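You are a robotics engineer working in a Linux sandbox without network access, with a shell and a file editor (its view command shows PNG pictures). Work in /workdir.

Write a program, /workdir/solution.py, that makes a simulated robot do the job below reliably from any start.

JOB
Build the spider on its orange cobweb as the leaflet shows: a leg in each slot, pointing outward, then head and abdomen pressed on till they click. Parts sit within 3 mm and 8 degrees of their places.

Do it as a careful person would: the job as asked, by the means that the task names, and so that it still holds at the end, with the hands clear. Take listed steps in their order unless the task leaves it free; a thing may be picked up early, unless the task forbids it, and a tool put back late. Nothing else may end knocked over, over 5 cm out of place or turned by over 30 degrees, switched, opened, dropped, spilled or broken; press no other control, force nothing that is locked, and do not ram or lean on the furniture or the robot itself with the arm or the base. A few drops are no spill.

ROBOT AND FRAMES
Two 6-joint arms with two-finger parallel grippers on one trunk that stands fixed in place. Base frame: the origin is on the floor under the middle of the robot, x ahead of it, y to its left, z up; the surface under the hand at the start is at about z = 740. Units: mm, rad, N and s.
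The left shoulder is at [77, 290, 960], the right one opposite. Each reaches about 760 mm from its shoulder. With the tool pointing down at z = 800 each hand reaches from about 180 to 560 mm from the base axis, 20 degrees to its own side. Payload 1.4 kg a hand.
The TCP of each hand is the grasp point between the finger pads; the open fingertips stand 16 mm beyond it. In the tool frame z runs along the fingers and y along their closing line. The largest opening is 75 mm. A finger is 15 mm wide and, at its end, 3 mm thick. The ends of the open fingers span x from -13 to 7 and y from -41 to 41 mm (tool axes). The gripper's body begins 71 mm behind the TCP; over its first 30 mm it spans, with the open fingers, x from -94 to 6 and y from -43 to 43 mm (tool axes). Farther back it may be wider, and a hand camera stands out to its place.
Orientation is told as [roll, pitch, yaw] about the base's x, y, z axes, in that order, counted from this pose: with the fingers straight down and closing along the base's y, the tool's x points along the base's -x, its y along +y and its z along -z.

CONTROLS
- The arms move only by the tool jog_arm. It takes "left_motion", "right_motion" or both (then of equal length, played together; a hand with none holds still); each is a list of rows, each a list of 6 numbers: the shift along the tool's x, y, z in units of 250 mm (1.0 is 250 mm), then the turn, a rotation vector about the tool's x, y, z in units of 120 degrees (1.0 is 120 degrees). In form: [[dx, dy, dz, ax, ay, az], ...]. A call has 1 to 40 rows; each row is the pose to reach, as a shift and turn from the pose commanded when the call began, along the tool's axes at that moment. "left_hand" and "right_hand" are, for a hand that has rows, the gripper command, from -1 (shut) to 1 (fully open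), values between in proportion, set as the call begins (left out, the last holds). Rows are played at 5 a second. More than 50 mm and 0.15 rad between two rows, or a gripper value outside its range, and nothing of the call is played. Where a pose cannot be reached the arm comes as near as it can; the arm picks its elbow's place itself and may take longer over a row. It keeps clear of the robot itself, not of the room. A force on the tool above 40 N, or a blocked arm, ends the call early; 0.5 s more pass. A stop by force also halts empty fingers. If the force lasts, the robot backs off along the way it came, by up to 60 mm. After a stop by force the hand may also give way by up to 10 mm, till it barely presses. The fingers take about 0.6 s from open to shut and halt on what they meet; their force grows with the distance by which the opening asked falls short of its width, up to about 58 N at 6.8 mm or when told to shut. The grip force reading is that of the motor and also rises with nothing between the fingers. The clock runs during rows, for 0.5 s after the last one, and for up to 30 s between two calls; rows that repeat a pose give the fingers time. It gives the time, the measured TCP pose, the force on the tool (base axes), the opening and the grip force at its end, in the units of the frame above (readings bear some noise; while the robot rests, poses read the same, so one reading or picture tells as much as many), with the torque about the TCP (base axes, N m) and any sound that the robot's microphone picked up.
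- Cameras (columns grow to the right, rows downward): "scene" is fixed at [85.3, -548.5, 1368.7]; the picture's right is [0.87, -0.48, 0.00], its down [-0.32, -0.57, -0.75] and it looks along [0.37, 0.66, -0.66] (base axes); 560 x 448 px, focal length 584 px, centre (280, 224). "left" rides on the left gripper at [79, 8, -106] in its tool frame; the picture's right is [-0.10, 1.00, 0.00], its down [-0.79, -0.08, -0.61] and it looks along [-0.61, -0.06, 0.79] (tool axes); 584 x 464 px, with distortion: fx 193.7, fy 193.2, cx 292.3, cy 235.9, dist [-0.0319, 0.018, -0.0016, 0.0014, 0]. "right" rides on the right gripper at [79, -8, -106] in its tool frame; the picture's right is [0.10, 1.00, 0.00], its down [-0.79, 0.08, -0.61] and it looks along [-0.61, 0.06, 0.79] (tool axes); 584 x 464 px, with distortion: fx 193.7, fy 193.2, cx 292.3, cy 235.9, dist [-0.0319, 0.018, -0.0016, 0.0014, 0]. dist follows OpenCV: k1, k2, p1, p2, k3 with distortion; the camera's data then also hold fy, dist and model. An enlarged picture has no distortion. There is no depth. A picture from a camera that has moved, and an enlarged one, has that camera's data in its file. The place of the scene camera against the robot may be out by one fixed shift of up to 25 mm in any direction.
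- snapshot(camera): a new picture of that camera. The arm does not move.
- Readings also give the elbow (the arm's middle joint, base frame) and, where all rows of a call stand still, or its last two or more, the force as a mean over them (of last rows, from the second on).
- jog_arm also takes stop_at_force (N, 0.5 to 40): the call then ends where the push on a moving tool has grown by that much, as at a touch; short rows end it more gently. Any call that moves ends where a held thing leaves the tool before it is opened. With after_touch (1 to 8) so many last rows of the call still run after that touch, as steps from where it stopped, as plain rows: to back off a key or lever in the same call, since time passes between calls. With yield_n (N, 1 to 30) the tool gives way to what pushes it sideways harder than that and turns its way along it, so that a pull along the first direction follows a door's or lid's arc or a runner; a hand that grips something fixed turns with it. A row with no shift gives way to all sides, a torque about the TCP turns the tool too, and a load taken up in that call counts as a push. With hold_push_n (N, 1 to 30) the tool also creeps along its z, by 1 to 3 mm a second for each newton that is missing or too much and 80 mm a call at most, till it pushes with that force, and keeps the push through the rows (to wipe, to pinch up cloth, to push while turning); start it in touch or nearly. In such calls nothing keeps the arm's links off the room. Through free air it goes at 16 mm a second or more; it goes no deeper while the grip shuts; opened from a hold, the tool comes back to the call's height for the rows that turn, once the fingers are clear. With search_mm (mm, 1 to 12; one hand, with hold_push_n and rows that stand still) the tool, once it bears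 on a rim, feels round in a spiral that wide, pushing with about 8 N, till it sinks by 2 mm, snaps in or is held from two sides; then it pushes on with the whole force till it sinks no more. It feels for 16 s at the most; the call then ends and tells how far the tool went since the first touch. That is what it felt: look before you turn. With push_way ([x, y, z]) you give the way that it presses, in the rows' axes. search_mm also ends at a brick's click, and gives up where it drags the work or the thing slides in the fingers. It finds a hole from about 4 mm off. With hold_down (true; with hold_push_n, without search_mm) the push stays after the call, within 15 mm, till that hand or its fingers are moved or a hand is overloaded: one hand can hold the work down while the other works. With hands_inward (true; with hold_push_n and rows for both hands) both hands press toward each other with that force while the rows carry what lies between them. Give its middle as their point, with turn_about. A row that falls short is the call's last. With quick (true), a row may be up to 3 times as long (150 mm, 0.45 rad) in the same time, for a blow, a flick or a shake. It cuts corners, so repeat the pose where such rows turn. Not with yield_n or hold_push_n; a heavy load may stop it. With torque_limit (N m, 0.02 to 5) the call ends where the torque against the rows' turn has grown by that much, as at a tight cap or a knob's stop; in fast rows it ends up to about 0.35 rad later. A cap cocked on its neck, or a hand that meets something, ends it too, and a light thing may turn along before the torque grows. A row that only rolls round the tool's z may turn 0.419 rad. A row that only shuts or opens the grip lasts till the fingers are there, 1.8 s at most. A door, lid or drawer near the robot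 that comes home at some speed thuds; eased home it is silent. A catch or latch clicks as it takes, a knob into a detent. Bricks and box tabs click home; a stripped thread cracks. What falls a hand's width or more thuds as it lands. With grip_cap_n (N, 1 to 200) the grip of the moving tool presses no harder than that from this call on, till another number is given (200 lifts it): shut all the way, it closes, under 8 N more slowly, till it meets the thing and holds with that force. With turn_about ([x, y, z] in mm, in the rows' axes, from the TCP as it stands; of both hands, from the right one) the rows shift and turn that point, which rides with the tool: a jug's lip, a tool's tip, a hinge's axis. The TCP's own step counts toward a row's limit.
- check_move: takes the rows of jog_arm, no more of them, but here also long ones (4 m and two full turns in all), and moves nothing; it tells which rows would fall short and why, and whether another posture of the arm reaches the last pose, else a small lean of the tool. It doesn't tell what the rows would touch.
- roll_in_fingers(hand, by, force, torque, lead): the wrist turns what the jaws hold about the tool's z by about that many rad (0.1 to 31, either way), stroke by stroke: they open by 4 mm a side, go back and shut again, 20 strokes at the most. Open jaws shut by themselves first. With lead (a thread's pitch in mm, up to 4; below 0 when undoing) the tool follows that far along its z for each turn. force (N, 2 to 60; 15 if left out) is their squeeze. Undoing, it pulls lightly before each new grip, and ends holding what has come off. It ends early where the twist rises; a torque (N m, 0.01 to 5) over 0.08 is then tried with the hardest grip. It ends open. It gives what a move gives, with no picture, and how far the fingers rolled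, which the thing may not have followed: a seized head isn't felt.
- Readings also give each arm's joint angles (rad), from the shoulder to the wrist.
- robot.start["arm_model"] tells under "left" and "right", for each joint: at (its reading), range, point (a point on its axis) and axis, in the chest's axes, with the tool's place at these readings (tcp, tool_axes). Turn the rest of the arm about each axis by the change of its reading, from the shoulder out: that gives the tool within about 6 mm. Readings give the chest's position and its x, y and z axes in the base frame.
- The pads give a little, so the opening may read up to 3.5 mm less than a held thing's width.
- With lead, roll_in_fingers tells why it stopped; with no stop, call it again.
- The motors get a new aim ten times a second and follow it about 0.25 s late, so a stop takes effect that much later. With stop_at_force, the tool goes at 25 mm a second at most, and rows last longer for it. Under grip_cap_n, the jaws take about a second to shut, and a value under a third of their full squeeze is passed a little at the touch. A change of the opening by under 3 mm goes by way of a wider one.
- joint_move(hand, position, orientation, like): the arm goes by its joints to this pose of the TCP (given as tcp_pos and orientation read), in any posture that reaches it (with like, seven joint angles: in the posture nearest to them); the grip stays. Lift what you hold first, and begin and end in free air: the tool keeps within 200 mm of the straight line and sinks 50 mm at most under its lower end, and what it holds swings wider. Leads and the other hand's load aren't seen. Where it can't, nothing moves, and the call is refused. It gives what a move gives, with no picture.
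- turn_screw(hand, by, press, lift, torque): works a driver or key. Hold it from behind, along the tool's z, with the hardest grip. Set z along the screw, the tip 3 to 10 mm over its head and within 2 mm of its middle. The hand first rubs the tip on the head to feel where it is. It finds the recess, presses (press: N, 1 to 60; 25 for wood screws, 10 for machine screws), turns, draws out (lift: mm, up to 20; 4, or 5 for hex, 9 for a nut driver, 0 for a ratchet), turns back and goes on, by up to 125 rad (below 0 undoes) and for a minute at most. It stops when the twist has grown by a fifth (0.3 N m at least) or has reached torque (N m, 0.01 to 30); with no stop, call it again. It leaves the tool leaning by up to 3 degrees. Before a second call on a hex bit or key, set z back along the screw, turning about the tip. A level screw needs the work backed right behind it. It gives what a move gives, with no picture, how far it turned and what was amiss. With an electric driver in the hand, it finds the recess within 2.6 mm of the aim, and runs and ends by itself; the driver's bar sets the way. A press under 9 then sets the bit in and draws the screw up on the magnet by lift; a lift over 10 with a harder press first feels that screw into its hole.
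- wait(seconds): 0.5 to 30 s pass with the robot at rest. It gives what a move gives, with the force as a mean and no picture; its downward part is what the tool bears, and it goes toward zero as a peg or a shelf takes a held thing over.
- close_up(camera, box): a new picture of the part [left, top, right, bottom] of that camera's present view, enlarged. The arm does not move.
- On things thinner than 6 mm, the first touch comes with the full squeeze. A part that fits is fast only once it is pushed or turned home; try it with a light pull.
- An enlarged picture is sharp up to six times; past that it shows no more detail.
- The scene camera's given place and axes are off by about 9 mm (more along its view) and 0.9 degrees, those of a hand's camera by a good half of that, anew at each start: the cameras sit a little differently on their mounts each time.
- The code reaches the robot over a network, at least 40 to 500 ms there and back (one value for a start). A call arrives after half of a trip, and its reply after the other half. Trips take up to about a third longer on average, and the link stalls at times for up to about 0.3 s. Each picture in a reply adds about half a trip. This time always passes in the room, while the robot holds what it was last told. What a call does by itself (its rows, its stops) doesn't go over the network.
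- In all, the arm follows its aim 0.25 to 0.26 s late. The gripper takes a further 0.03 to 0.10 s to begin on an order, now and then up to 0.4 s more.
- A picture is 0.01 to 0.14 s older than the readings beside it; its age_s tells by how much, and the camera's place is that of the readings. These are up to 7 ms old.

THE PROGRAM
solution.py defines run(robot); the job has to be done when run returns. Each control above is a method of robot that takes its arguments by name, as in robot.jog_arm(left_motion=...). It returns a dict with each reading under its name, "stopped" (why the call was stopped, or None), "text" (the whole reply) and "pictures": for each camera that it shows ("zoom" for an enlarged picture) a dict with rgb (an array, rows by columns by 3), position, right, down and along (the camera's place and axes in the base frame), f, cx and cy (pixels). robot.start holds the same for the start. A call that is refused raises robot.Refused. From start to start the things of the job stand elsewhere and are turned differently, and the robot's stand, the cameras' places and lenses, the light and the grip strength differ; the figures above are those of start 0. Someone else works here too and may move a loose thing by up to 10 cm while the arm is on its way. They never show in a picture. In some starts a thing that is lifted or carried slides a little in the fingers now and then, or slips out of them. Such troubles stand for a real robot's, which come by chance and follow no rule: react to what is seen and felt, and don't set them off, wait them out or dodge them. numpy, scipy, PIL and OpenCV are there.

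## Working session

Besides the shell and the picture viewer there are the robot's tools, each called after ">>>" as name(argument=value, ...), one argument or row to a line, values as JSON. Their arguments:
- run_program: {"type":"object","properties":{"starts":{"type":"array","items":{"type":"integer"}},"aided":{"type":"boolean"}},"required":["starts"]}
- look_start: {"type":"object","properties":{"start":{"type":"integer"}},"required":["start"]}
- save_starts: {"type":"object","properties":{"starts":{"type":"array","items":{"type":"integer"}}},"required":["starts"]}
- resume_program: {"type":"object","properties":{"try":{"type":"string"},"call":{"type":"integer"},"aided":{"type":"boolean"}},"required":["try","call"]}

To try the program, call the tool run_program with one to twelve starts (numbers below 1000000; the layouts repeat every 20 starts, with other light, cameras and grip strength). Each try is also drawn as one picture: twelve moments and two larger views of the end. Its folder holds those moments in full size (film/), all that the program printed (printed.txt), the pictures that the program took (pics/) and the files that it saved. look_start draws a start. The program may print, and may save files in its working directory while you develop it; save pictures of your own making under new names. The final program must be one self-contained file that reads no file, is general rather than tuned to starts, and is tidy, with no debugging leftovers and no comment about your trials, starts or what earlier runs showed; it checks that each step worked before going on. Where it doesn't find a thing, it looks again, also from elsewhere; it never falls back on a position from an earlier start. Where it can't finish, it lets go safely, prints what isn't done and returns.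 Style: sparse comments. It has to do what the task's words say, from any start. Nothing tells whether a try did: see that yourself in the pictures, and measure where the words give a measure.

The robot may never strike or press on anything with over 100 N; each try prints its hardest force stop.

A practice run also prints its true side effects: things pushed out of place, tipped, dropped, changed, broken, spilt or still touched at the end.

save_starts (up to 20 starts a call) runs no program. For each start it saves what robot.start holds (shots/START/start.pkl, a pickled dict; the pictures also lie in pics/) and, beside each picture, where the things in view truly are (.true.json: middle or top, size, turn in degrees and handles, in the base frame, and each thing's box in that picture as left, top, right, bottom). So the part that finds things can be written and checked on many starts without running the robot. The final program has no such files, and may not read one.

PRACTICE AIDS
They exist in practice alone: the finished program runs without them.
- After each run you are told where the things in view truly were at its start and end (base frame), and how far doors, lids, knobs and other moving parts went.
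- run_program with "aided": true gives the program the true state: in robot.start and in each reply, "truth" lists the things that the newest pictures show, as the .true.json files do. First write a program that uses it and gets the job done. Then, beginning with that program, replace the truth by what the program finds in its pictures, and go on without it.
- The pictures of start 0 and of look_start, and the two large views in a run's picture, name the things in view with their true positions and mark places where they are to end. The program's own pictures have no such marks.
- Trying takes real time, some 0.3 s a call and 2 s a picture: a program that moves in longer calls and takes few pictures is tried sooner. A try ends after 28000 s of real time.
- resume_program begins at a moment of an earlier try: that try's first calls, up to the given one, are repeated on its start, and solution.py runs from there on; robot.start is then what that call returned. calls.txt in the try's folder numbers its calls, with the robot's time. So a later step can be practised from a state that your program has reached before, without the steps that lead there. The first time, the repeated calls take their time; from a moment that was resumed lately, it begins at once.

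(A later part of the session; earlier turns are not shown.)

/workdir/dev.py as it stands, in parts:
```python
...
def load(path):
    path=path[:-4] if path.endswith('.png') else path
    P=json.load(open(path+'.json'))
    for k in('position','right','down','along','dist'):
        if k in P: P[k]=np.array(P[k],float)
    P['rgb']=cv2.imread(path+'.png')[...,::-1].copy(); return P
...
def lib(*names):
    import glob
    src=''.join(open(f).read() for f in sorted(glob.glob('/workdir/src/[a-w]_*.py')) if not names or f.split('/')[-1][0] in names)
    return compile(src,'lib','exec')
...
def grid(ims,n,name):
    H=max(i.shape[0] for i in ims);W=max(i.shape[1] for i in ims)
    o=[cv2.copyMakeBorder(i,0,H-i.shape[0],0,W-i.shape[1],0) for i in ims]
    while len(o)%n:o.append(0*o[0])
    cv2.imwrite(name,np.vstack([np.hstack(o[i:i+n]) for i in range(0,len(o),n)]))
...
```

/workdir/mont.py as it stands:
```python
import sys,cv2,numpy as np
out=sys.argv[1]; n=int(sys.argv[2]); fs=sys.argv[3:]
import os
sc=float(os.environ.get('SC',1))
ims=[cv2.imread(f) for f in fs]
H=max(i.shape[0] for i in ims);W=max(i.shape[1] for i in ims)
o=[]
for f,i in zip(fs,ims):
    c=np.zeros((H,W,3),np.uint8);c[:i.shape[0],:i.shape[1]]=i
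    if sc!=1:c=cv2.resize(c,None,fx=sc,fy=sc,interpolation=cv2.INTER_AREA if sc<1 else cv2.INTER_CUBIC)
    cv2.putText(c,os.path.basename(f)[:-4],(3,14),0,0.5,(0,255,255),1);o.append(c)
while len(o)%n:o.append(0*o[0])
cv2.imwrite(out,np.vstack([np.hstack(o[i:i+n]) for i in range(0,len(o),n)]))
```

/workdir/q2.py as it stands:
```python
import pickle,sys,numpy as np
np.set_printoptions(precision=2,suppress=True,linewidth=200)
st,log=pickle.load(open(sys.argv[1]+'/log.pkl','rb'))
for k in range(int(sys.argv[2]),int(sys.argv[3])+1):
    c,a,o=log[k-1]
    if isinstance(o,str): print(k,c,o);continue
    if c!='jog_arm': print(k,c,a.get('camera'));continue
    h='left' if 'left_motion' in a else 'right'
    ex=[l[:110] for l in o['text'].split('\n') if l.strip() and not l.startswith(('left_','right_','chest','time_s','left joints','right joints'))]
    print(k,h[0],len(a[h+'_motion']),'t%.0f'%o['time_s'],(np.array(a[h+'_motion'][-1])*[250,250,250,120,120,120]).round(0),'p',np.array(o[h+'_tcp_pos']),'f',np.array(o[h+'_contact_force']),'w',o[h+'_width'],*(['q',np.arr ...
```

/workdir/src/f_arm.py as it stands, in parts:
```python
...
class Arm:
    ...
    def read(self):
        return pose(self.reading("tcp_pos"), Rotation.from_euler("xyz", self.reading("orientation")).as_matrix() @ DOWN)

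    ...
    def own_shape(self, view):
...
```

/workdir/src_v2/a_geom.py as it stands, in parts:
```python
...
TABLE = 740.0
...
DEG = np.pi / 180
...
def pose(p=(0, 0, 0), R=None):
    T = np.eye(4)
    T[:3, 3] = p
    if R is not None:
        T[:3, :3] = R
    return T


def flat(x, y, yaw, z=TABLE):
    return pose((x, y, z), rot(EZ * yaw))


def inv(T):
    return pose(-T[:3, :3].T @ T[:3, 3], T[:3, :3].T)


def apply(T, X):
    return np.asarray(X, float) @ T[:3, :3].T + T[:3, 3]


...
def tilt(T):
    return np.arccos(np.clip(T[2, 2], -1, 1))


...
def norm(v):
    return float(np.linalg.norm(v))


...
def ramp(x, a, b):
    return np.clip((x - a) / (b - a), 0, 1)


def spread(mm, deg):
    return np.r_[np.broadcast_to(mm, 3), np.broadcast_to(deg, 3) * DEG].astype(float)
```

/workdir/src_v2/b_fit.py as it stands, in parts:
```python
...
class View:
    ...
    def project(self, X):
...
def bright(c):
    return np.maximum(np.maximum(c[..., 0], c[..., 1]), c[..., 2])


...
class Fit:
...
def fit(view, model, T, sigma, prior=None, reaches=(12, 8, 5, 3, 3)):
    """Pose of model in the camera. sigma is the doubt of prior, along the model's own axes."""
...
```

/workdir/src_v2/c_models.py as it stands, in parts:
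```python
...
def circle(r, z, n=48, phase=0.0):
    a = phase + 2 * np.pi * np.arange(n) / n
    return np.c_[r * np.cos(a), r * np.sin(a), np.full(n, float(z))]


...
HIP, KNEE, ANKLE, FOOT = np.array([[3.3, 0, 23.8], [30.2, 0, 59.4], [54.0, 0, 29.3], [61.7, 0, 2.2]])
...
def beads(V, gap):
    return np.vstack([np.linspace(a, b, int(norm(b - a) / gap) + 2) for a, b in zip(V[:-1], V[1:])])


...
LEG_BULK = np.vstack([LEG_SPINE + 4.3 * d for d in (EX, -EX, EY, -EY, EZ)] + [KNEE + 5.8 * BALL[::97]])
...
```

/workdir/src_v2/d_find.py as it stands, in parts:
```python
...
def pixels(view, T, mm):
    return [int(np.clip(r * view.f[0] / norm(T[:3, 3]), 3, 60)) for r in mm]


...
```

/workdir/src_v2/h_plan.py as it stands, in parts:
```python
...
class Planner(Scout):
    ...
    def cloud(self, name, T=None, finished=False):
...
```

>>> run_program(
  starts=[1,4,5,7,9,10,11,13],
  aided=true,
)

```text
start 1: the program ran to its end; ended at 548 s after 263 calls; force stops 0; side effects: none; picture: runs/020_start1/film.png
truly, at the start (base frame, mm): cobweb stand middle [449.0, -23.0, 760.0], turned -85.0 degrees; spider leg middle [388.0, 154.0, 772.0], turned 90.0 degrees; spider leg middle [430.0, 154.0, 772.0], turned 90.0 degrees; spider leg middle [472.0, 154.0, 772.0], turned 90.0 degrees; spider leg middle [514.0, 154.0, 772.0], turned 90.0 degrees; spider leg middle [388.0, -190.0, 772.0], turned -90.0 degrees; spider leg middle [430.0, -190.0, 772.0], turned -90.0 degrees; spider leg middle [472.0, -190.0, 772.0], turned -90.0 degrees; spider leg middle [514.0, -190.0, 772.0], turned -90.0 degrees; spider head middle [603.0, 5.0, 753.0], turned 117.0 degrees; spider abdomen middle [282.0, -8.0, 761.0], turned 138.0 degrees; ribcage middle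 [321.0, -358.0, 765.0], turned -98.0 degrees; backbone middle [401.0, -338.0, 758.0], turned -70.0 degrees; leg bone middle [514.0, -331.0, 767.0], turned 180.0 degrees; grinning skull middle [402.0, -428.0, 773.0], turned -105.0 degrees; leg bone middle [514.0, -369.0, 767.0], turned 180.0 degrees
truly, at the end (base frame, mm): cobweb stand middle [447.0, -21.0, 760.0], turned -86.0 degrees; spider leg middle [484.0, 20.0, 776.0], turned 48.0 degrees; spider leg middle [408.0, -60.0, 776.0], turned -135.0 degrees; spider leg middle [432.0, -74.0, 776.0], turned -107.0 degrees; spider leg middle [456.0, 33.0, 776.0], turned 80.0 degrees; spider leg middle [402.0, 11.0, 776.0], turned 144.0 degrees; spider leg middle [426.0, 30.0, 776.0], turned 112.0 degrees; spider leg middle [463.0, -95.0, 748.0], turned -69.0 degrees; spider leg middle [484.0, -48.0, 755.0], turned 53.0 degrees; spider head middle [451.0, -24.0, 792.0], turned -86.0 degrees; spider abdomen middle [280.0, -9.0, 761.0], turned 139.0 degrees; ribcage middle [321.0, -358.0, 765.0], turned -98.0 degrees; pelvis middle [316.0, -458.0, 753.0], turned -80.0 degrees; grinning skull middle [402.0, -428.0, 773.0], turned -105.0 degrees; backbone middle [401.0, -338.0, 758.0], turned -70.0 degrees; leg bone middle [514.0, -369.0, 767.0], turned 180.0 degrees
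calls 263 pics 96 cpu 33

start 4: the program ran to its end; ended at 643 s after 291 calls; force stops 0; side effects: none; picture: runs/020_start4/film.png
truly, at the start (base frame, mm): cobweb stand middle [519.0, -22.0, 760.0], turned -86.0 degrees; spider leg middle [438.0, 154.0, 772.0], turned 90.0 degrees; spider leg middle [480.0, 154.0, 772.0], turned 90.0 degrees; spider leg middle [522.0, 154.0, 772.0], turned 90.0 degrees; spider leg middle [564.0, 154.0, 772.0], turned 90.0 degrees; spider leg middle [438.0, -190.0, 772.0], turned -90.0 degrees; spider leg middle [480.0, -190.0, 772.0], turned -90.0 degrees; spider leg middle [522.0, -190.0, 772.0], turned -90.0 degrees; spider leg middle [564.0, -190.0, 772.0], turned -90.0 degrees; spider head middle [373.0, 24.0, 753.0], turned -95.0 degrees; spider abdomen middle [352.0, -88.0, 761.0], turned -47.0 degrees; pelvis middle [366.0, -458.0, 753.0], turned -80.0 degrees; ribcage middle [371.0, -358.0, 765.0], turned -98.0 degrees; grinning skull middle [452.0, -428.0, 773.0], turned -105.0 degrees; backbone middle [451.0, -338.0, 758.0], turned -70.0 degrees; graveyard plinth middle [501.0, -593.0, 771.0], turned -90.0 degrees
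truly, at the end (base frame, mm): cobweb stand middle [461.0, -1.0, 760.0], turned -86.0 degrees; spider leg middle [422.0, -39.0, 776.0], turned -136.0 degrees; spider leg middle [498.0, 40.0, 776.0], turned 48.0 degrees; spider leg middle [465.0, -125.0, 762.0], turned 87.0 degrees; spider leg middle [471.0, 53.0, 776.0], turned 79.0 degrees; spider leg middle [416.0, 31.0, 776.0], turned 144.0 degrees; spider leg middle [440.0, 50.0, 776.0], turned 113.0 degrees; spider leg middle [560.0, -79.0, 746.0], turned 146.0 degrees; spider leg middle [553.0, -102.0, 749.0], turned 147.0 degrees; spider head middle [459.0, 22.0, 792.0], turned 72.0 degrees; spider abdomen middle [355.0, -201.0, 761.0], turned -46.0 degrees; ribcage middle [371.0, -358.0, 765.0], turned -98.0 degrees; pelvis middle [366.0, -458.0, 753.0], turned -80.0 degrees; grinning skull middle [452.0, -428.0, 773.0], turned -105.0 degrees; backbone middle [451.0, -338.0, 758.0], turned -70.0 degrees; leg bone middle [564.0, -369.0, 767.0], turned 180.0 degrees
calls 291 pics 100 cpu 42

start 5: the program ran to its end; ended at 505 s after 267 calls; force stops 0; side effects: none; picture: runs/020_start5/film.png
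truly, at the start (base frame, mm): cobweb stand middle [423.0, 80.0, 760.0], turned 87.0 degrees; spider leg middle [388.0, 254.0, 772.0], turned 90.0 degrees; spider leg middle [430.0, 254.0, 772.0], turned 90.0 degrees; spider leg middle [472.0, 254.0, 772.0], turned 90.0 degrees; spider leg middle [514.0, 254.0, 772.0], turned 90.0 degrees; spider leg middle [388.0, -90.0, 772.0], turned -90.0 degrees; spider leg middle [430.0, -90.0, 772.0], turned -90.0 degrees; spider leg middle [472.0, -90.0, 772.0], turned -90.0 degrees; spider leg middle [514.0, -90.0, 772.0], turned -90.0 degrees; spider head middle [293.0, 250.0, 753.0], turned -29.0 degrees; spider abdomen middle [301.0, -103.0, 761.0], turned -32.0 degrees; ribcage middle [321.0, -258.0, 765.0], turned -98.0 degrees; backbone middle [401.0, -238.0, 758.0], turned -70.0 degrees; leg bone middle [514.0, -231.0, 767.0], turned 180.0 degrees; grinning skull middle [402.0, -328.0, 773.0], turned -105.0 degrees; leg bone middle [514.0, -269.0, 767.0], turned 180.0 degrees
truly, at the end (base frame, mm): cobweb stand middle [329.0, 62.0, 760.0], turned 72.0 degrees; spider leg middle [348.0, 168.0, 747.0], turned 71.0 degrees; spider leg middle [361.0, 107.0, 776.0], turned 54.0 degrees; spider leg middle [380.0, 83.0, 776.0], turned 23.0 degrees; spider leg middle [329.0, 7.0, 776.0], turned -89.0 degrees; spider leg middle [279.0, 38.0, 776.0], turned -154.0 degrees; spider leg middle [300.0, 15.0, 776.0], turned -122.0 degrees; spider leg middle [358.0, 16.0, 776.0], turned -58.0 degrees; spider leg middle [262.0, 205.0, 761.0], turned 6.0 degrees; spider head middle [327.0, 67.0, 792.0], turned 78.0 degrees; spider abdomen middle [285.0, 165.0, 760.0], turned -93.0 degrees; pelvis middle [316.0, -358.0,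 753.0], turned -80.0 degrees; ribcage middle [321.0, -258.0, 765.0], turned -98.0 degrees; grinning skull middle [402.0, -328.0, 773.0], turned -105.0 degrees; backbone middle [401.0, -238.0, 758.0], turned -70.0 degrees; graveyard plinth middle [451.0, -493.0, 771.0], turned -90.0 degrees
calls 267 pics 97 cpu 37

start 7: the program ran to its end; ended at 482 s after 237 calls; force stops 0; side effects: none; picture: runs/020_start7/film.png
truly, at the start (base frame, mm): cobweb stand middle [525.0, -34.0, 760.0], turned 91.0 degrees; spider leg middle [438.0, 154.0, 772.0], turned 90.0 degrees; spider leg middle [480.0, 154.0, 772.0], turned 90.0 degrees; spider leg middle [522.0, 154.0, 772.0], turned 90.0 degrees; spider leg middle [564.0, 154.0, 772.0], turned 90.0 degrees; spider leg middle [438.0, -190.0, 772.0], turned -90.0 degrees; spider leg middle [480.0, -190.0, 772.0], turned -90.0 degrees; spider leg middle [522.0, -190.0, 772.0], turned -90.0 degrees; spider leg middle [564.0, -190.0, 772.0], turned -90.0 degrees; spider head middle [315.0, 35.0, 753.0], turned 124.0 degrees; spider abdomen middle [329.0, -79.0, 761.0], turned -38.0 degrees; ribcage middle [371.0, -358.0, 765.0], turned -98.0 degrees; backbone middle [451.0, -338.0, 758.0], turned -70.0 degrees; grinning skull middle [452.0, -428.0, 773.0], turned -105.0 degrees; leg bone middle [564.0, -331.0, 767.0], turned 180.0 degrees; pelvis middle [366.0, -458.0, 753.0], turned -80.0 degrees
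truly, at the end (base frame, mm): cobweb stand middle [458.0, -6.0, 760.0], turned 92.0 degrees; spider leg middle [373.0, 105.0, 745.0], turned -26.0 degrees; spider leg middle [473.0, 47.0, 776.0], turned 74.0 degrees; spider leg middle [445.0, -59.0, 776.0], turned -105.0 degrees; spider leg middle [310.0, -182.0, 744.0], turned -30.0 degrees; spider leg middle [501.0, -40.0, 776.0], turned -39.0 degrees; spider leg middle [430.0, -143.0, 744.0], turned -131.0 degrees; spider leg middle [336.0, 91.0, 744.0], turned -10.0 degrees; spider leg middle [477.0, -58.0, 776.0], turned -71.0 degrees; spider head middle [664.0, 10.0, 753.0], turned 76.0 degrees; spider abdomen middle [285.0, 172.0, 760.0], turned -8.0 degrees; ribcage middle [371.0, -358.0, 765.0], turned -98.0 degrees; pelvis middle [366.0, -458.0, 753.0], turned -80.0 degrees; grinning skull middle [452.0, -428.0, 773.0], turned -105.0 degrees; backbone middle [451.0, -338.0, 758.0], turned -70.0 degrees; leg bone middle [564.0, -369.0, 767.0], turned 180.0 degrees
calls 237 pics 87 cpu 35

start 9: the program ran to its end; ended at 581 s after 270 calls; force stops 0; side effects: none; picture: runs/020_start9/film.png
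truly, at the start (base frame, mm): cobweb stand middle [490.0, -26.0, 760.0], turned -86.0 degrees; spider leg middle [438.0, 154.0, 772.0], turned 90.0 degrees; spider leg middle [480.0, 154.0, 772.0], turned 90.0 degrees; spider leg middle [522.0, 154.0, 772.0], turned 90.0 degrees; spider leg middle [564.0, 154.0, 772.0], turned 90.0 degrees; spider leg middle [438.0, -190.0, 772.0], turned -90.0 degrees; spider leg middle [480.0, -190.0, 772.0], turned -90.0 degrees; spider leg middle [522.0, -190.0, 772.0], turned -90.0 degrees; spider leg middle [564.0, -190.0, 772.0], turned -90.0 degrees; spider head middle [332.0, 80.0, 753.0], turned -114.0 degrees; spider abdomen middle [320.0, -13.0, 761.0], turned -134.0 degrees; pelvis middle [366.0, -458.0, 753.0], turned -80.0 degrees; grinning skull middle [452.0, -428.0, 773.0], turned -105.0 degrees; ribcage middle [371.0, -358.0, 765.0], turned -98.0 degrees; graveyard plinth middle [501.0, -593.0, 771.0], turned -90.0 degrees; backbone middle [451.0, -338.0, 758.0], turned -70.0 degrees
truly, at the end (base frame, mm): cobweb stand middle [441.0, -17.0, 760.0], turned -100.0 degrees; spider leg middle [394.0, -44.0, 776.0], turned -150.0 degrees; spider leg middle [487.0, 14.0, 776.0], turned 34.0 degrees; spider leg middle [390.0, -210.0, 763.0], turned 105.0 degrees; spider leg middle [464.0, 33.0, 776.0], turned 66.0 degrees; spider leg middle [407.0, 26.0, 776.0], turned 129.0 degrees; spider leg middle [435.0, 38.0, 776.0], turned 97.0 degrees; spider leg middle [475.0, -59.0, 782.0], turned -65.0 degrees; spider leg middle [440.0, -75.0, 782.0], turned -93.0 degrees; spider head middle [431.0, 8.0, 794.0], turned -176.0 degrees; spider abdomen middle [321.0, -143.0, 761.0], turned -134.0 degrees; ribcage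 middle [371.0, -358.0, 765.0], turned -98.0 degrees; pelvis middle [366.0, -458.0, 753.0], turned -80.0 degrees; grinning skull middle [452.0, -428.0, 773.0], turned -105.0 degrees; backbone middle [451.0, -338.0, 758.0], turned -70.0 degrees; leg bone middle [564.0, -369.0, 767.0], turned 180.0 degrees
calls 270 pics 96 cpu 39

start 10: the program ran to its end; ended at 581 s after 260 calls; force stops 1, the hardest at 40 N; side effects: none; picture: runs/020_start10/film.png
truly, at the start (base frame, mm): cobweb stand middle [527.0, -19.0, 760.0], turned 13.0 degrees; spider leg middle [438.0, 154.0, 772.0], turned 90.0 degrees; spider leg middle [480.0, 154.0, 772.0], turned 90.0 degrees; spider leg middle [522.0, 154.0, 772.0], turned 90.0 degrees; spider leg middle [564.0, 154.0, 772.0], turned 90.0 degrees; spider leg middle [438.0, -190.0, 772.0], turned -90.0 degrees; spider leg middle [480.0, -190.0, 772.0], turned -90.0 degrees; spider leg middle [522.0, -190.0, 772.0], turned -90.0 degrees; spider leg middle [564.0, -190.0, 772.0], turned -90.0 degrees; spider head middle [350.0, -29.0, 753.0], turned -42.0 degrees; spider abdomen middle [348.0, -205.0, 761.0], turned 21.0 degrees; pelvis middle [366.0, -458.0, 753.0], turned -80.0 degrees; grinning skull middle [452.0, -428.0, 773.0], turned -105.0 degrees; ribcage middle [371.0, -358.0, 765.0], turned -98.0 degrees; graveyard plinth middle [501.0, -593.0, 771.0], turned -90.0 degrees; backbone middle [451.0, -338.0, 758.0], turned -70.0 degrees
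truly, at the end (base frame, mm): cobweb stand middle [474.0, -7.0, 760.0], turned 72.0 degrees; spider leg middle [445.0, -54.0, 776.0], turned -122.0 degrees; spider leg middle [506.0, 38.0, 776.0], turned 54.0 degrees; spider leg middle [525.0, 15.0, 776.0], turned 23.0 degrees; spider leg middle [424.0, -31.0, 776.0], turned -154.0 degrees; spider leg middle [474.0, -61.0, 776.0], turned -90.0 degrees; spider leg middle [374.0, -154.0, 744.0], turned 122.0 degrees; spider leg middle [465.0, 15.0, 785.0], turned 88.0 degrees; spider leg middle [503.0, -53.0, 776.0], turned -58.0 degrees; spider head middle [342.0, -36.0, 753.0], turned -133.0 degrees; spider abdomen middle [348.0, -205.0, 761.0], turned 21.0 degrees; ribcage middle [371.0, -358.0, 765.0], turned -98.0 degrees; pelvis middle [366.0, -458.0, 753.0], turned -80.0 degrees; grinning skull middle [452.0, -428.0, 773.0], turned -105.0 degrees; backbone middle [451.0, -338.0, 758.0], turned -70.0 degrees; leg bone middle [564.0, -369.0, 767.0], turned 180.0 degrees
calls 260 pics 93 cpu 32

start 11: the program ran to its end; ended at 552 s after 289 calls; force stops 0; side effects: none; picture: runs/020_start11/film.png
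truly, at the start (base frame, mm): cobweb stand middle [490.0, 49.0, 760.0], turned -92.0 degrees; spider leg middle [438.0, 204.0, 772.0], turned 90.0 degrees; spider leg middle [480.0, 204.0, 772.0], turned 90.0 degrees; spider leg middle [522.0, 204.0, 772.0], turned 90.0 degrees; spider leg middle [564.0, 204.0, 772.0], turned 90.0 degrees; spider leg middle [438.0, -140.0, 772.0], turned -90.0 degrees; spider leg middle [480.0, -140.0, 772.0], turned -90.0 degrees; spider leg middle [522.0, -140.0, 772.0], turned -90.0 degrees; spider leg middle [564.0, -140.0, 772.0], turned -90.0 degrees; spider head middle [332.0, 225.0, 753.0], turned 127.0 degrees; spider abdomen middle [313.0, -113.0, 761.0], turned -118.0 degrees; ribcage middle [371.0, -308.0, 765.0], turned -98.0 degrees; backbone middle [451.0, -288.0, 758.0], turned -70.0 degrees; grinning skull middle [452.0, -378.0, 773.0], turned -105.0 degrees; leg bone middle [564.0, -281.0, 767.0], turned 180.0 degrees; pelvis middle [366.0, -408.0, 753.0], turned -80.0 degrees
truly, at the end (base frame, mm): cobweb stand middle [464.0, 22.0, 760.0], turned -78.0 degrees; spider leg middle [458.0, -33.0, 776.0], turned -96.0 degrees; spider leg middle [430.0, -22.0, 776.0], turned -128.0 degrees; spider leg middle [494.0, 67.0, 776.0], turned 56.0 degrees; spider leg middle [466.0, 77.0, 776.0], turned 88.0 degrees; spider leg middle [431.0, -296.0, 744.0], turned 102.0 degrees; spider leg middle [415.0, 47.0, 776.0], turned 153.0 degrees; spider leg middle [436.0, 69.0, 776.0], turned 120.0 degrees; spider leg middle [502.0, -50.0, 770.0], turned -71.0 degrees; spider head middle [326.0, 207.0, 754.0], turned 84.0 degrees; spider abdomen middle [667.0, -219.0, 760.0], turned 51.0 degrees; pelvis middle [366.0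, -408.0, 753.0], turned -80.0 degrees; ribcage middle [371.0, -312.0, 765.0], turned -80.0 degrees; grinning skull middle [452.0, -378.0, 773.0], turned -105.0 degrees; backbone middle [452.0, -287.0, 758.0], turned -70.0 degrees; graveyard plinth middle [501.0, -543.0, 771.0], turned -90.0 degrees
calls 289 pics 101 cpu 40

start 13: the program ran to its end; ended at 531 s after 240 calls; force stops 0; side effects: none; picture: runs/020_start13/film.png
truly, at the start (base frame, mm): cobweb stand middle [481.0, -24.0, 760.0], turned -97.0 degrees; spider leg middle [438.0, 154.0, 772.0], turned 90.0 degrees; spider leg middle [480.0, 154.0, 772.0], turned 90.0 degrees; spider leg middle [522.0, 154.0, 772.0], turned 90.0 degrees; spider leg middle [564.0, 154.0, 772.0], turned 90.0 degrees; spider leg middle [438.0, -190.0, 772.0], turned -90.0 degrees; spider leg middle [480.0, -190.0, 772.0], turned -90.0 degrees; spider leg middle [522.0, -190.0, 772.0], turned -90.0 degrees; spider leg middle [564.0, -190.0, 772.0], turned -90.0 degrees; spider head middle [316.0, 47.0, 753.0], turned 72.0 degrees; spider abdomen middle [366.0, -187.0, 761.0], turned -110.0 degrees; pelvis middle [366.0, -458.0, 753.0], turned -80.0 degrees; ribcage middle [371.0, -358.0, 765.0], turned -98.0 degrees; grinning skull middle [452.0, -428.0, 773.0], turned -105.0 degrees; backbone middle [451.0, -338.0, 758.0], turned -70.0 degrees; graveyard plinth middle [501.0, -593.0, 771.0], turned -90.0 degrees
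truly, at the end (base frame, mm): cobweb stand middle [452.0, -7.0, 760.0], turned -97.0 degrees; spider leg middle [358.0, -117.0, 744.0], turned 12.0 degrees; spider leg middle [607.0, 47.0, 744.0], turned -159.0 degrees; spider leg middle [299.0, -62.0, 744.0], turned -37.0 degrees; spider leg middle [471.0, 44.0, 776.0], turned 69.0 degrees; spider leg middle [414.0, 33.0, 776.0], turned 133.0 degrees; spider leg middle [441.0, 46.0, 776.0], turned 101.0 degrees; spider leg middle [485.0, -52.0, 782.0], turned -49.0 degrees; spider leg middle [467.0, -115.0, 764.0], turned 94.0 degrees; spider head middle [314.0, -48.0, 753.0], turned 98.0 degrees; spider abdomen middle [324.0, -164.0, 765.0], turned -125.0 degrees; ribcage middle [371.0, -358.0, 765.0], turned -98.0 degrees; pelvis middle [366.0, -458.0, 753.0], turned -80.0 degrees; grinning skull middle [452.0, -428.0, 773.0], turned -105.0 degrees; backbone middle [451.0, -338.0, 758.0], turned -70.0 degrees; leg bone middle [564.0, -369.0, 767.0], turned 180.0 degrees
calls 240 pics 88 cpu 36
```

```bash
cd /workdir; grep -n -B4 -A2 "stopped" runs/020_start10/said.txt | cut -c1-220 | head -20; cat > u1.py <<'E'
from dev import *
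import pickle,glob,sys,time
from replay import picfile
exec(lib('a','b','c','d','e','f','g','h'))
def mk(f,e):
    v=View(load(f),e['gain'])
    class A: width=e['width'];mount=e['mount']
    v.mask=Arm.own_shape(A,v);return v
def scenes(pat='runs/020_*',part=0):
    for d in sorted(glob.glob(pat)):
        out,drops,keep=pickle.load(open(d+'/drops.pkl','rb'))
        E=out[10*part:10*part+10]
        if not E: continue
        st,log=pickle.load(open(d+'/log.pkl','rb'));files=sorted(f for f in glob.glob(d+'/pics/*.png') if not os.path.basename(f).startswith('000'))
        n=np.cumsum([c[0] in('snapshot','close_up') for c in log])
        for e in E:
            e['wide']=mk(files[n[e['k']-1]-1],e);e['zoom']=mk(files[n[e['kz']-1]-1],e) if e['kz'] else None
        T={}
        for e in E:
            for t in (e['truth']['things'] if isinstance(e['truth'],dict) else e['truth']):
                if 'spider' in t['name'] or 'cobweb' in t['name']: T[tuple(t['centre'])]=t
        yield d,E,list(T.values())
import os
def inky(view,size):
    c=cv2.GaussianBlur(view.rgb,(0,0),0.7);level=bright(c)
    around=cv2.morphologyEx(level,cv2.MORPH_CLOSE,np.ones((size,size),np.uint8))+1
    return ramp(level/around,0.75,0.5)*ramp((level-c.min(-1))/around,0.3,0.18)
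if __name__=='__main__':
    ims=[]
    for d,E,T in list(scenes())[::2]:
        for e in (E[1],E[7]):
            v=e['zoom'];D=inky(v,41)*(v.mask==0)
            ims+=[cv2.resize(x,(400,318)) for x in (np.uint8(np.clip(v.rgb,0,255))[...,::-1],cv2.cvtColor(np.uint8(D*255),cv2.COLOR_GRAY2BGR))]
    grid(ims,4,'pics/a.png')
E
python3 u1.py; grep -h "web 0" runs/020_start1/said.txt | tail -6
```

```text
78-#131 in hand 0.90 73 [-0.01 -0.06 -0.04 -0.05 -0.03 -0.05] 6.8
79-#133 web 0.71 207 [ 0.36 -1.93 -0.2   0.21 -0.05  0.18]
80-#135 aimed (0, 0) [ 0.62 -0.37 14.7  -0.15 -0.17  0.05]
81-#136 DOWN [ 1.56 -1.1  -0.39  0.18  0.01  0.01] [ 5.  -5.6  9. ] False
82:#139 the left arm was stopped: stopped in row 6 (left hand): the force on the tool passed its limit at 40 N (the readings are from after the stop); the commanded pose is now the measured one
83-#141 LEG left 21.0 5 1.00 0
84-#144 rack0 0.91 191 [-0.33  1.51 -0.2   0.39  0.17 -0.12]
#237 web 0.59 321 [-0.75  0.33  0.76 -0.13 -0.22  0.18]
#240 web 0.61 318 [-0.74 -2.9  -2.91 -0.17  0.36 -0.35]
#243 web 0.51 272 [ 1.52  1.13  2.07 -0.04 -0.25  0.14]
#251 web 0.67 385 [-1.43 -1.1  -0.23 -0.28  0.2   0.15]
#254 web 0.65 338 [ 1.22 -1.98 -1.16 -0.16 -0.08  0.12]
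#257 web 0.60 317 [-1.07  1.42  1.56  0.02  0.21 -0.03]
```

View /workdir/pics/a.png

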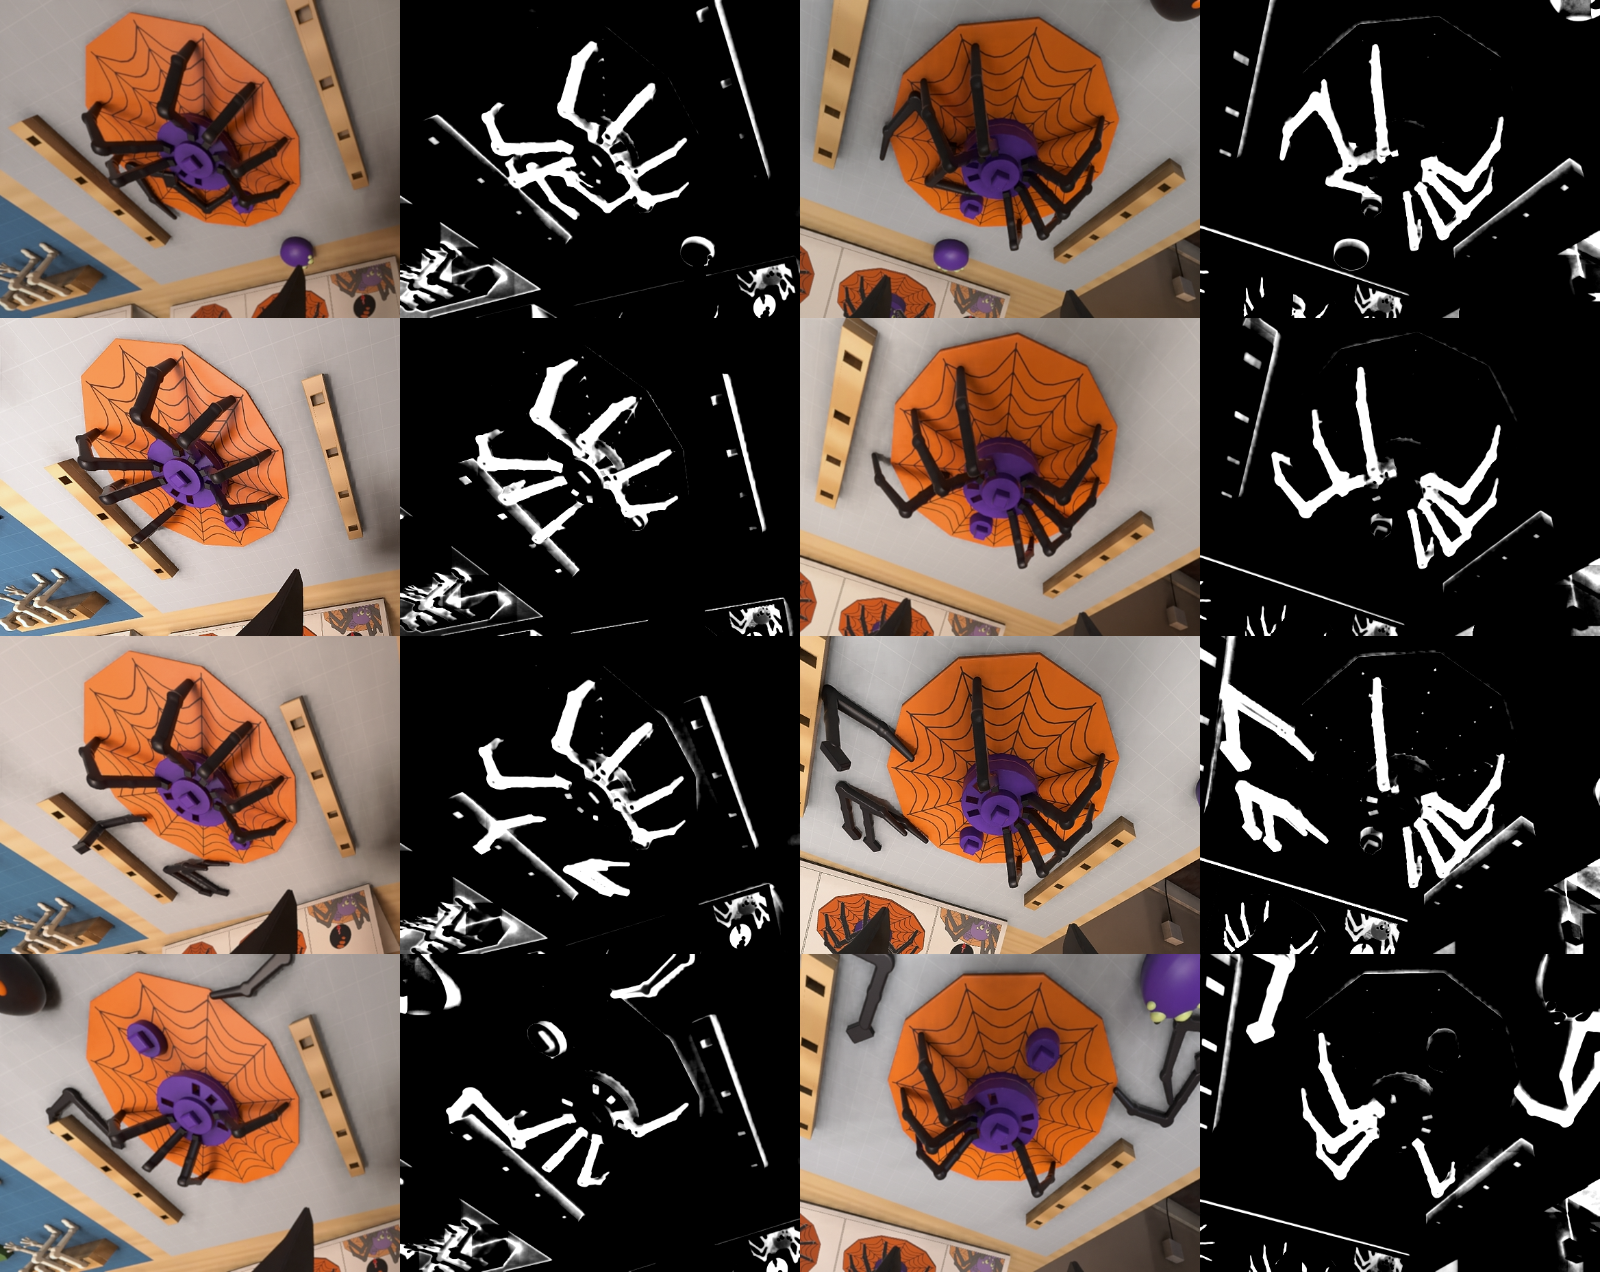

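```bash
cd /workdir; sed -n 1,12p runs/020_start10/said.txt | cut -c1-200;  grep -n "LEG\|CARRY\|TROUB" runs/020_start10/said.txt | cut -c1-150; python3 q2.py runs/020_start10 134 141 q | cut -c1-330; SC=0.8 python3 mont.py pics/a.png 3 $(python3 replay.py pic runs/020_start10 129 133 158)
```

```text
#16 rack1 0.86 394 [ 3.72 -0.56  3.59  0.21  0.51 -0.09]
#18 web 0.99 529 [ 3.68 -3.28  3.33  0.06 -0.37  0.14]
#21 rack0 0.78 370 [-0.88  1.9  -2.79 -0.14 -0.07 -0.38]
#23 web 0.98 525 [-5.79 -4.71  1.53 -0.54 -0.39 -0.02]
#23 CARRY web left (520.1 -8.8 0.0 y14.8 t0.0) (460.1 1.2 0.0 y74.8 t0.0) 24
#26 web 0.98 511 [ 2.64 -2.44 -0.19 -0.3  -0.28  0.21]
#29 web 0.96 417 [ 1.67  2.01 -1.91 -0.18 -0.03  0.24]
#31 set down (456.6 3.6 -1.2 y74.5 t0.9) 6.6 32.7
#35 web 0.97 501 [-0.47 -1.47  0.36  0.04  0.03 -0.04]
#35 LEG right 63.0 0 1.00 0
#39 rack1 0.82 367 [-0.43 -0.81 -0.3  -0.23 -0.13  0.27]
#39 leg shows 31 1.0
5:#23 CARRY web left (520.1 -8.8 0.0 y14.8 t0.0) (460.1 1.2 0.0 y74.8 t0.0) 24
10:#35 LEG right 63.0 0 1.00 0
25:#55 LEG right -63.0 1 0.88 20
40:#76 LEG left 63.0 2 1.00 0
55:#99 LEG left -63.0 3 1.00 0
70:#119 LEG left -21.0 4 0.85 10
83:#141 LEG left 21.0 5 1.00 0
98:#163 LEG right -21.0 6 0.92 15
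104:#176 LEG right 21.0 7 0.95 10
134 l 2 t318 [-0. -1.  4. -0.  0. -0.] p [501.1 -15.4 812.9] f [-8.5  5.4 -0.2] w 6.8 q [0.61 1.2  0.   0.59 1.14 1.74 0.96]
135 l 2 t320 [ 0.  0.  0. -0.  0.  0.] p [500.6 -14.4 812.5] f [ 4.5 -4.4  0. ] w 6.8 q [0.61 1.21 0.   0.59 1.15 1.74 0.96]
136 l 11 t323 [-0.  0.  0. -0. -0. -0.] p [502.1 -15.  797.3] f [ 5.  -5.6  9. ] w 6.8 q [0.61 1.24 0.   0.59 1.13 1.74 0.96]
137 l 2 t324 [-2. -0. -8. -0.  0.  0.] p [502.8 -15.7 801.2] f [-1.8  1.3  0.8] w 6.8 q [0.61 1.24 0.   0.57 1.14 1.74 0.96]
138 l 4 t326 [0. 0. 0. 0. 0. 0.] p [502.9 -16.4 800.4] f [-8.1  5.2 -0.2] w 14.2 q [0.61 1.25 0.   0.55 1.15 1.74 0.96]
139 l 8 t328 [-12.  -2. -48.   3.  -2.  -1.] p [499.8 -13.6 813. ] f [ 9.4 -6.8 -1.3] w 14.2 q [0.61 1.25 0.   0.51 1.21 1.74 0.96] stops so far: 1, the hardest at 40 N stopped in row 6 (left hand): the force on the tool passed its limit at 40 N (the readings are from after the 
140 l 9 t331 [-17.  -2. -73.   5.  -3.  -1.] p [501.8 -15.9 893.9] f [ 7.9 -5.   0. ] w 14.2 q [0.61 1.03 0.   0.62 1.19 1.75 0.96] stops so far: 1, the hardest at 40 N
141 r 2 t332 [-0.  0. -0.  0. -0.  0.] p [ 253.1 -392.8  961.3] f [ 0.6  0.2 -0.2] w 13.9 q [-0.39 -0.07  0.    1.97  1.24  1.55 -0.39] stops so far: 1, the hardest at 40 N
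```

View /workdir/pics/a.png

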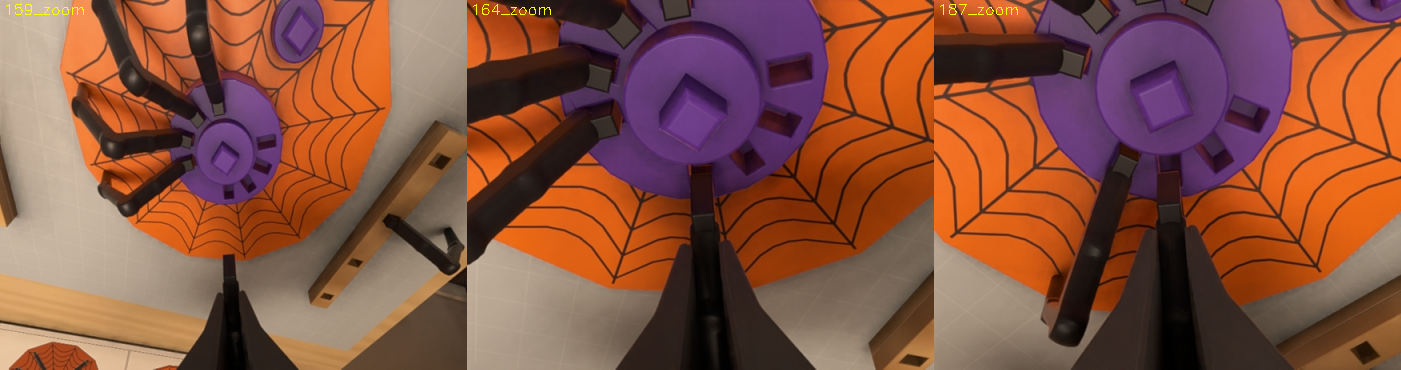

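```bash
cd /workdir; cat > u2.py <<'E'
from u1 import *
from scipy.ndimage import map_coordinates,gaussian_filter
exec(open('u_carve.py').read())
class P: pass
def build(E,use=None):
    e=E[-1];p=P();p.things=e['things'];p.filled=e['filled'];p.racked=e['racked'];p.fitted=[]
    web=p.things['web'];shots=[]
    for k,e in enumerate(E):
        if use and k not in use: continue
        cam=e['camera'] if e['seen'] is None else web@inv(e['seen'])@e['camera']
        shots+=[(v,cam) for v in (e['zoom'],e['wide']) if v is not None]
    known=np.vstack([Planner.cloud(p,n) for n in p.things]);known=known[known[:,2]>TABLE+5]
    area=np.array([known.min(0),known.max(0)])[:,:2]
    return p,shots,known,area
if __name__=='__main__':
  use=eval(sys.argv[1]) if len(sys.argv)>1 else None
  for d,E,T in scenes():
    p,shots,known,area=build(E,use);web=p.things['web']
    tw=[t for t in T if 'cobweb' in t['name']][0];W=web@inv(flat(*tw['centre'][:2],tw['yaw']*DEG))
    L=[(apply(W,t['centre']),t['tilt']) for t in T if 'leg' in t['name'] and abs(t['centre'][2]-776)+t['tilt']>2.5]
    print(d,len(p.filled),[(c.round().tolist(),t) for c,t in L])
    for n in range(len(L)+1):
        t0=time.time();score,r=trace_leg(shots,known,area)
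        if r is None: print('   none',score);break
        c=apply(r.T,(30,0,32));dd=[norm(c-l[0]) for l in L];k=int(np.argmin(dd))
        print('   %.2f share %.2f hits %d  err %.1f tilt %.0f/%d  %.1fs'%(score,r.share,r.hits,dd[k],tilt(r.T)/DEG,L[k][1],time.time()-t0),c.round(),'BAD' if dd[k]>8 or abs(tilt(r.T)/DEG-L[k][1])>8 else '')
        known=np.vstack([known,apply(r.T,LEG_BULK)])
E
cat > u_carve.py <<'E'
VOXEL = 3.5
BONES = beads(np.array([[0, 0, 11], [0, 0, 22], KNEE, ANKLE, FOOT]), 7) - KNEE


def ink(view, size):
    """Where the picture shows something thin, dark and colourless."""
    c = cv2.GaussianBlur(view.rgb, (0, 0), 0.7)
    level = bright(c)
    around = cv2.morphologyEx(level, cv2.MORPH_CLOSE, np.ones((size, size), np.uint8)) + 1
    return ramp(level / around, 0.75, 0.5) * ramp((level - c.min(-1)) / around, 0.3, 0.18)


def carve(shots, known, low, high):
    """For each voxel: how black it looks in all the shots where nothing known lies in line with it."""
    grid = np.stack(np.meshgrid(*[np.arange(a, b, VOXEL, np.float32) for a, b in zip(low, high)], indexing="ij"), -1)
    total, count = np.zeros(grid.shape[:3]), np.full(grid.shape[:3], 0.6)
    for view, camera in shots:
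        free, K = np.float32(view.mask == 0), apply(inv(camera), known)
        for uv, z in zip(view.project(K), np.maximum(K[:, 2], 50)):
            cv2.circle(free, np.clip(uv, -99, 999).round().astype(int).tolist(), int(3 * view.f[0] / z + 1), 0, -1)
        uv = np.float32(view.project(apply(inv(camera), grid))).reshape(len(grid), -1, 2)
        layers = np.dstack([ink(view, 2 * int(view.f[0] / 25) + 1) * free, free]) * (1 if view.dist is None else 0.5)
        black, seen = np.moveaxis(cv2.remap(np.float32(layers), uv, None, cv2.INTER_LINEAR).reshape(*total.shape, 2), -1, 0)
        total, count = total + black, count + seen
    return grid, total / count


def trace_leg(shots, known, area):
    """The leg, lying any way, that best explains the black in the shots which known does not."""
    low, high = np.r_[area[0] - (50, 90), TABLE], np.r_[area[1] + 90, TABLE + 85]
    grid, black = carve(shots, known, low, high)
    seeds, rng = grid[black > 0.5], np.random.default_rng(0)
    if not len(seeds):
        return 0, None

    def score(p, R, volume, X):
        i = (p[:, None] + X @ R.swapaxes(1, 2) - low) / VOXEL
        return map_coordinates(volume, np.moveaxis(i, -1, 0), order=1).mean(1)

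    n = 300000
    p, R = seeds[rng.integers(len(seeds), size=n)], Rotation.random(n, random_state=0).as_matrix()
    blurred = gaussian_filter(black ** 2, 1.0)
    top = np.argsort(-score(p, R, blurred, BONES[::3]))[:600]
    p, R = p[top], R[top]
    for volume, sizes in ((blurred, np.geomspace(4, 1.5, 40)), (black, np.geomspace(2, 0.5, 40))):
        best = score(p, R, volume, BONES)
        for size in sizes:
            q = p + rng.normal(0, size / 2, p.shape)
            S = R @ Rotation.from_rotvec(rng.normal(0, size / 50, p.shape)).as_matrix()
            new = score(q, S, volume, BONES)
            up = new > best
            p[up], R[up], best[up] = q[up], S[up], new[up]
    top, fits = best.max(), []
    while len(fits) < 5 and best.max() > 0.75 * top:
        k = np.argmax(best)
        fits.append(fit_shots(shots, pose(p[k], R[k]) @ pose(-KNEE)))
        fits[-1].v = best[k]
        best[(np.linalg.norm(p - p[k], axis=1) < 12) & (np.linalg.norm(R - R[k], axis=(1, 2)) < 0.5)] = 0
    r = max(fits, key=lambda r: r.hits)
    return r.v, r


def fit_shots(shots, T):
    for mm in (3, 1.5):
        cov, hits, count = np.diag(spread(mm, 1.5 * mm) ** 2), 0, 0
        for view, camera in sorted(shots, key=lambda s: s[0].f[0]):
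            S = inv(camera) @ T
            r = fit(view, leg_model, S, cov + np.diag(spread(0.7, 0.3) ** 2), reaches=pixels(view, S, (mm, 0)))
            if r.cov is not None:
                T, cov, hits, count = camera @ r.T, r.cov, hits + r.hits, count + r.hits / max(r.share, 1e-6)
    return Fit(T, hits, count)
E
python3 u2.py
```

```text
runs/020_start1 6 [([461.0, -111.0, 748.0], 90), ([483.0, -64.0, 755.0], 103)]
   0.73 share 0.24 hits 340  err 229.6 tilt 82/103  9.7s [678.  52. 791.] BAD
   0.78 share 0.57 hits 1237  err 0.7 tilt 89/90  10.1s [ 461. -111.  747.] 
   0.61 share 0.28 hits 351  err 245.4 tilt 33/103  9.6s [681.  78. 784.] BAD
runs/020_start10 6 [([371.0, -148.0, 744.0], 90), ([456.0, 25.0, 785.0], 20)]
   0.74 share 0.87 hits 881  err 1.9 tilt 90/90  9.3s [ 370. -146.  744.] 
   0.58 share 0.26 hits 450  err 12.1 tilt 38/20  9.4s [465.  19. 791.] BAD
   0.57 share 0.28 hits 181  err 53.6 tilt 24/90  7.9s [ 351. -192.  765.] BAD
runs/020_start11 6 [([427.0, -297.0, 744.0], 90), ([496.0, -50.0, 770.0], 3)]
   0.66 share 0.82 hits 1629  err 0.7 tilt 4/3  10.2s [496. -50. 769.] 
   0.44 share 0.25 hits 477  err 46.6 tilt 108/3  9.2s [477. -90. 756.] BAD
   0.45 share 0.56 hits 237  err 90.4 tilt 120/90  8.2s [ 381. -234.  790.] BAD
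runs/020_start13 3 [([413.0, -42.0, 782.0], 12), ([620.0, 34.0, 744.0], 90), ([301.0, -54.0, 744.0], 90), ([496.0, -62.0, 782.0], 12), ([477.0, -124.0, 764.0], 135)]
   0.85 share 0.89 hits 1880  err 1.2 tilt 135/135  9.8s [ 477. -125.  764.] 
   0.92 share 0.90 hits 1845  err 1.7 tilt 90/90  9.2s [621.  33. 744.] 
   0.70 share 0.82 hits 1700  err 0.8 tilt 12/12  10.0s [412. -43. 782.] 
   0.70 share 0.87 hits 1631  err 1.6 tilt 12/12  10.2s [497. -63. 782.] 
   0.61 share 0.82 hits 736  err 1.0 tilt 90/90  7.9s [302. -54. 744.] 
   0.36 share 0.27 hits 482  err 29.2 tilt 112/135  8.3s [ 461. -149.  759.] BAD
runs/020_start4 5 [([461.0, -130.0, 762.0], 127), ([556.0, -85.0, 746.0], 93), ([549.0, -108.0, 749.0], 98)]
   0.90 share 0.76 hits 1559  err 0.5 tilt 94/93  7.3s [556. -85. 746.] 
   0.87 share 0.83 hits 1801  err 1.3 tilt 127/127  7.3s [ 460. -129.  761.] 
   0.77 share 0.74 hits 1492  err 0.8 tilt 98/98  7.6s [ 548. -109.  749.] 
   0.56 share 0.22 hits 345  err 184.0 tilt 143/93  7.5s [663.  61. 780.] BAD
runs/020_start5 6 [([357.0, 163.0, 747.0], 90), ([268.0, 187.0, 761.0], 127)]
   0.87 share 0.87 hits 1939  err 1.4 tilt 90/90  10.0s [358. 162. 746.] 
   0.78 share 0.92 hits 1564  err 1.1 tilt 127/127  10.1s [269. 187. 761.] 
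   0.38 share 0.14 hits 216  err 61.8 tilt 117/127  7.6s [306. 232. 742.] BAD
runs/020_start7 3 [([376.0, 102.0, 745.0], 92), ([312.0, -185.0, 744.0], 90), ([432.0, -146.0, 744.0], 90), ([339.0, 88.0, 744.0], 90)]
   0.86 share 0.88 hits 1820  err 1.3 tilt 90/90  8.4s [ 431. -146.  744.] 
   0.80 share 0.91 hits 1413  err 0.8 tilt 93/92  6.3s [376. 103. 745.] 
   0.77 share 0.81 hits 967  err 1.2 tilt 90/90  6.0s [339.  89. 743.] 
   0.69 share 0.64 hits 1265  err 119.7 tilt 0/92  6.5s [476.  44. 776.] BAD
   0.70 share 0.92 hits 691  err 1.5 tilt 88/90  7.6s [ 311. -183.  744.] 
runs/020_start9 5 [([400.0, -212.0, 763.0], 131), ([488.0, -62.0, 782.0], 13), ([453.0, -78.0, 782.0], 12)]
   0.81 share 0.94 hits 1076  err 1.7 tilt 132/131  9.3s [ 401. -213.  762.] 
   0.70 share 0.26 hits 375  err 198.8 tilt 88/13  8.4s [664.  31. 786.] BAD
   0.71 share 0.85 hits 1651  err 0.5 tilt 12/13  8.0s [488. -62. 782.] 
   0.71 share 0.83 hits 1644  err 0.2 tilt 12/12  6.7s [453. -78. 782.] 
```

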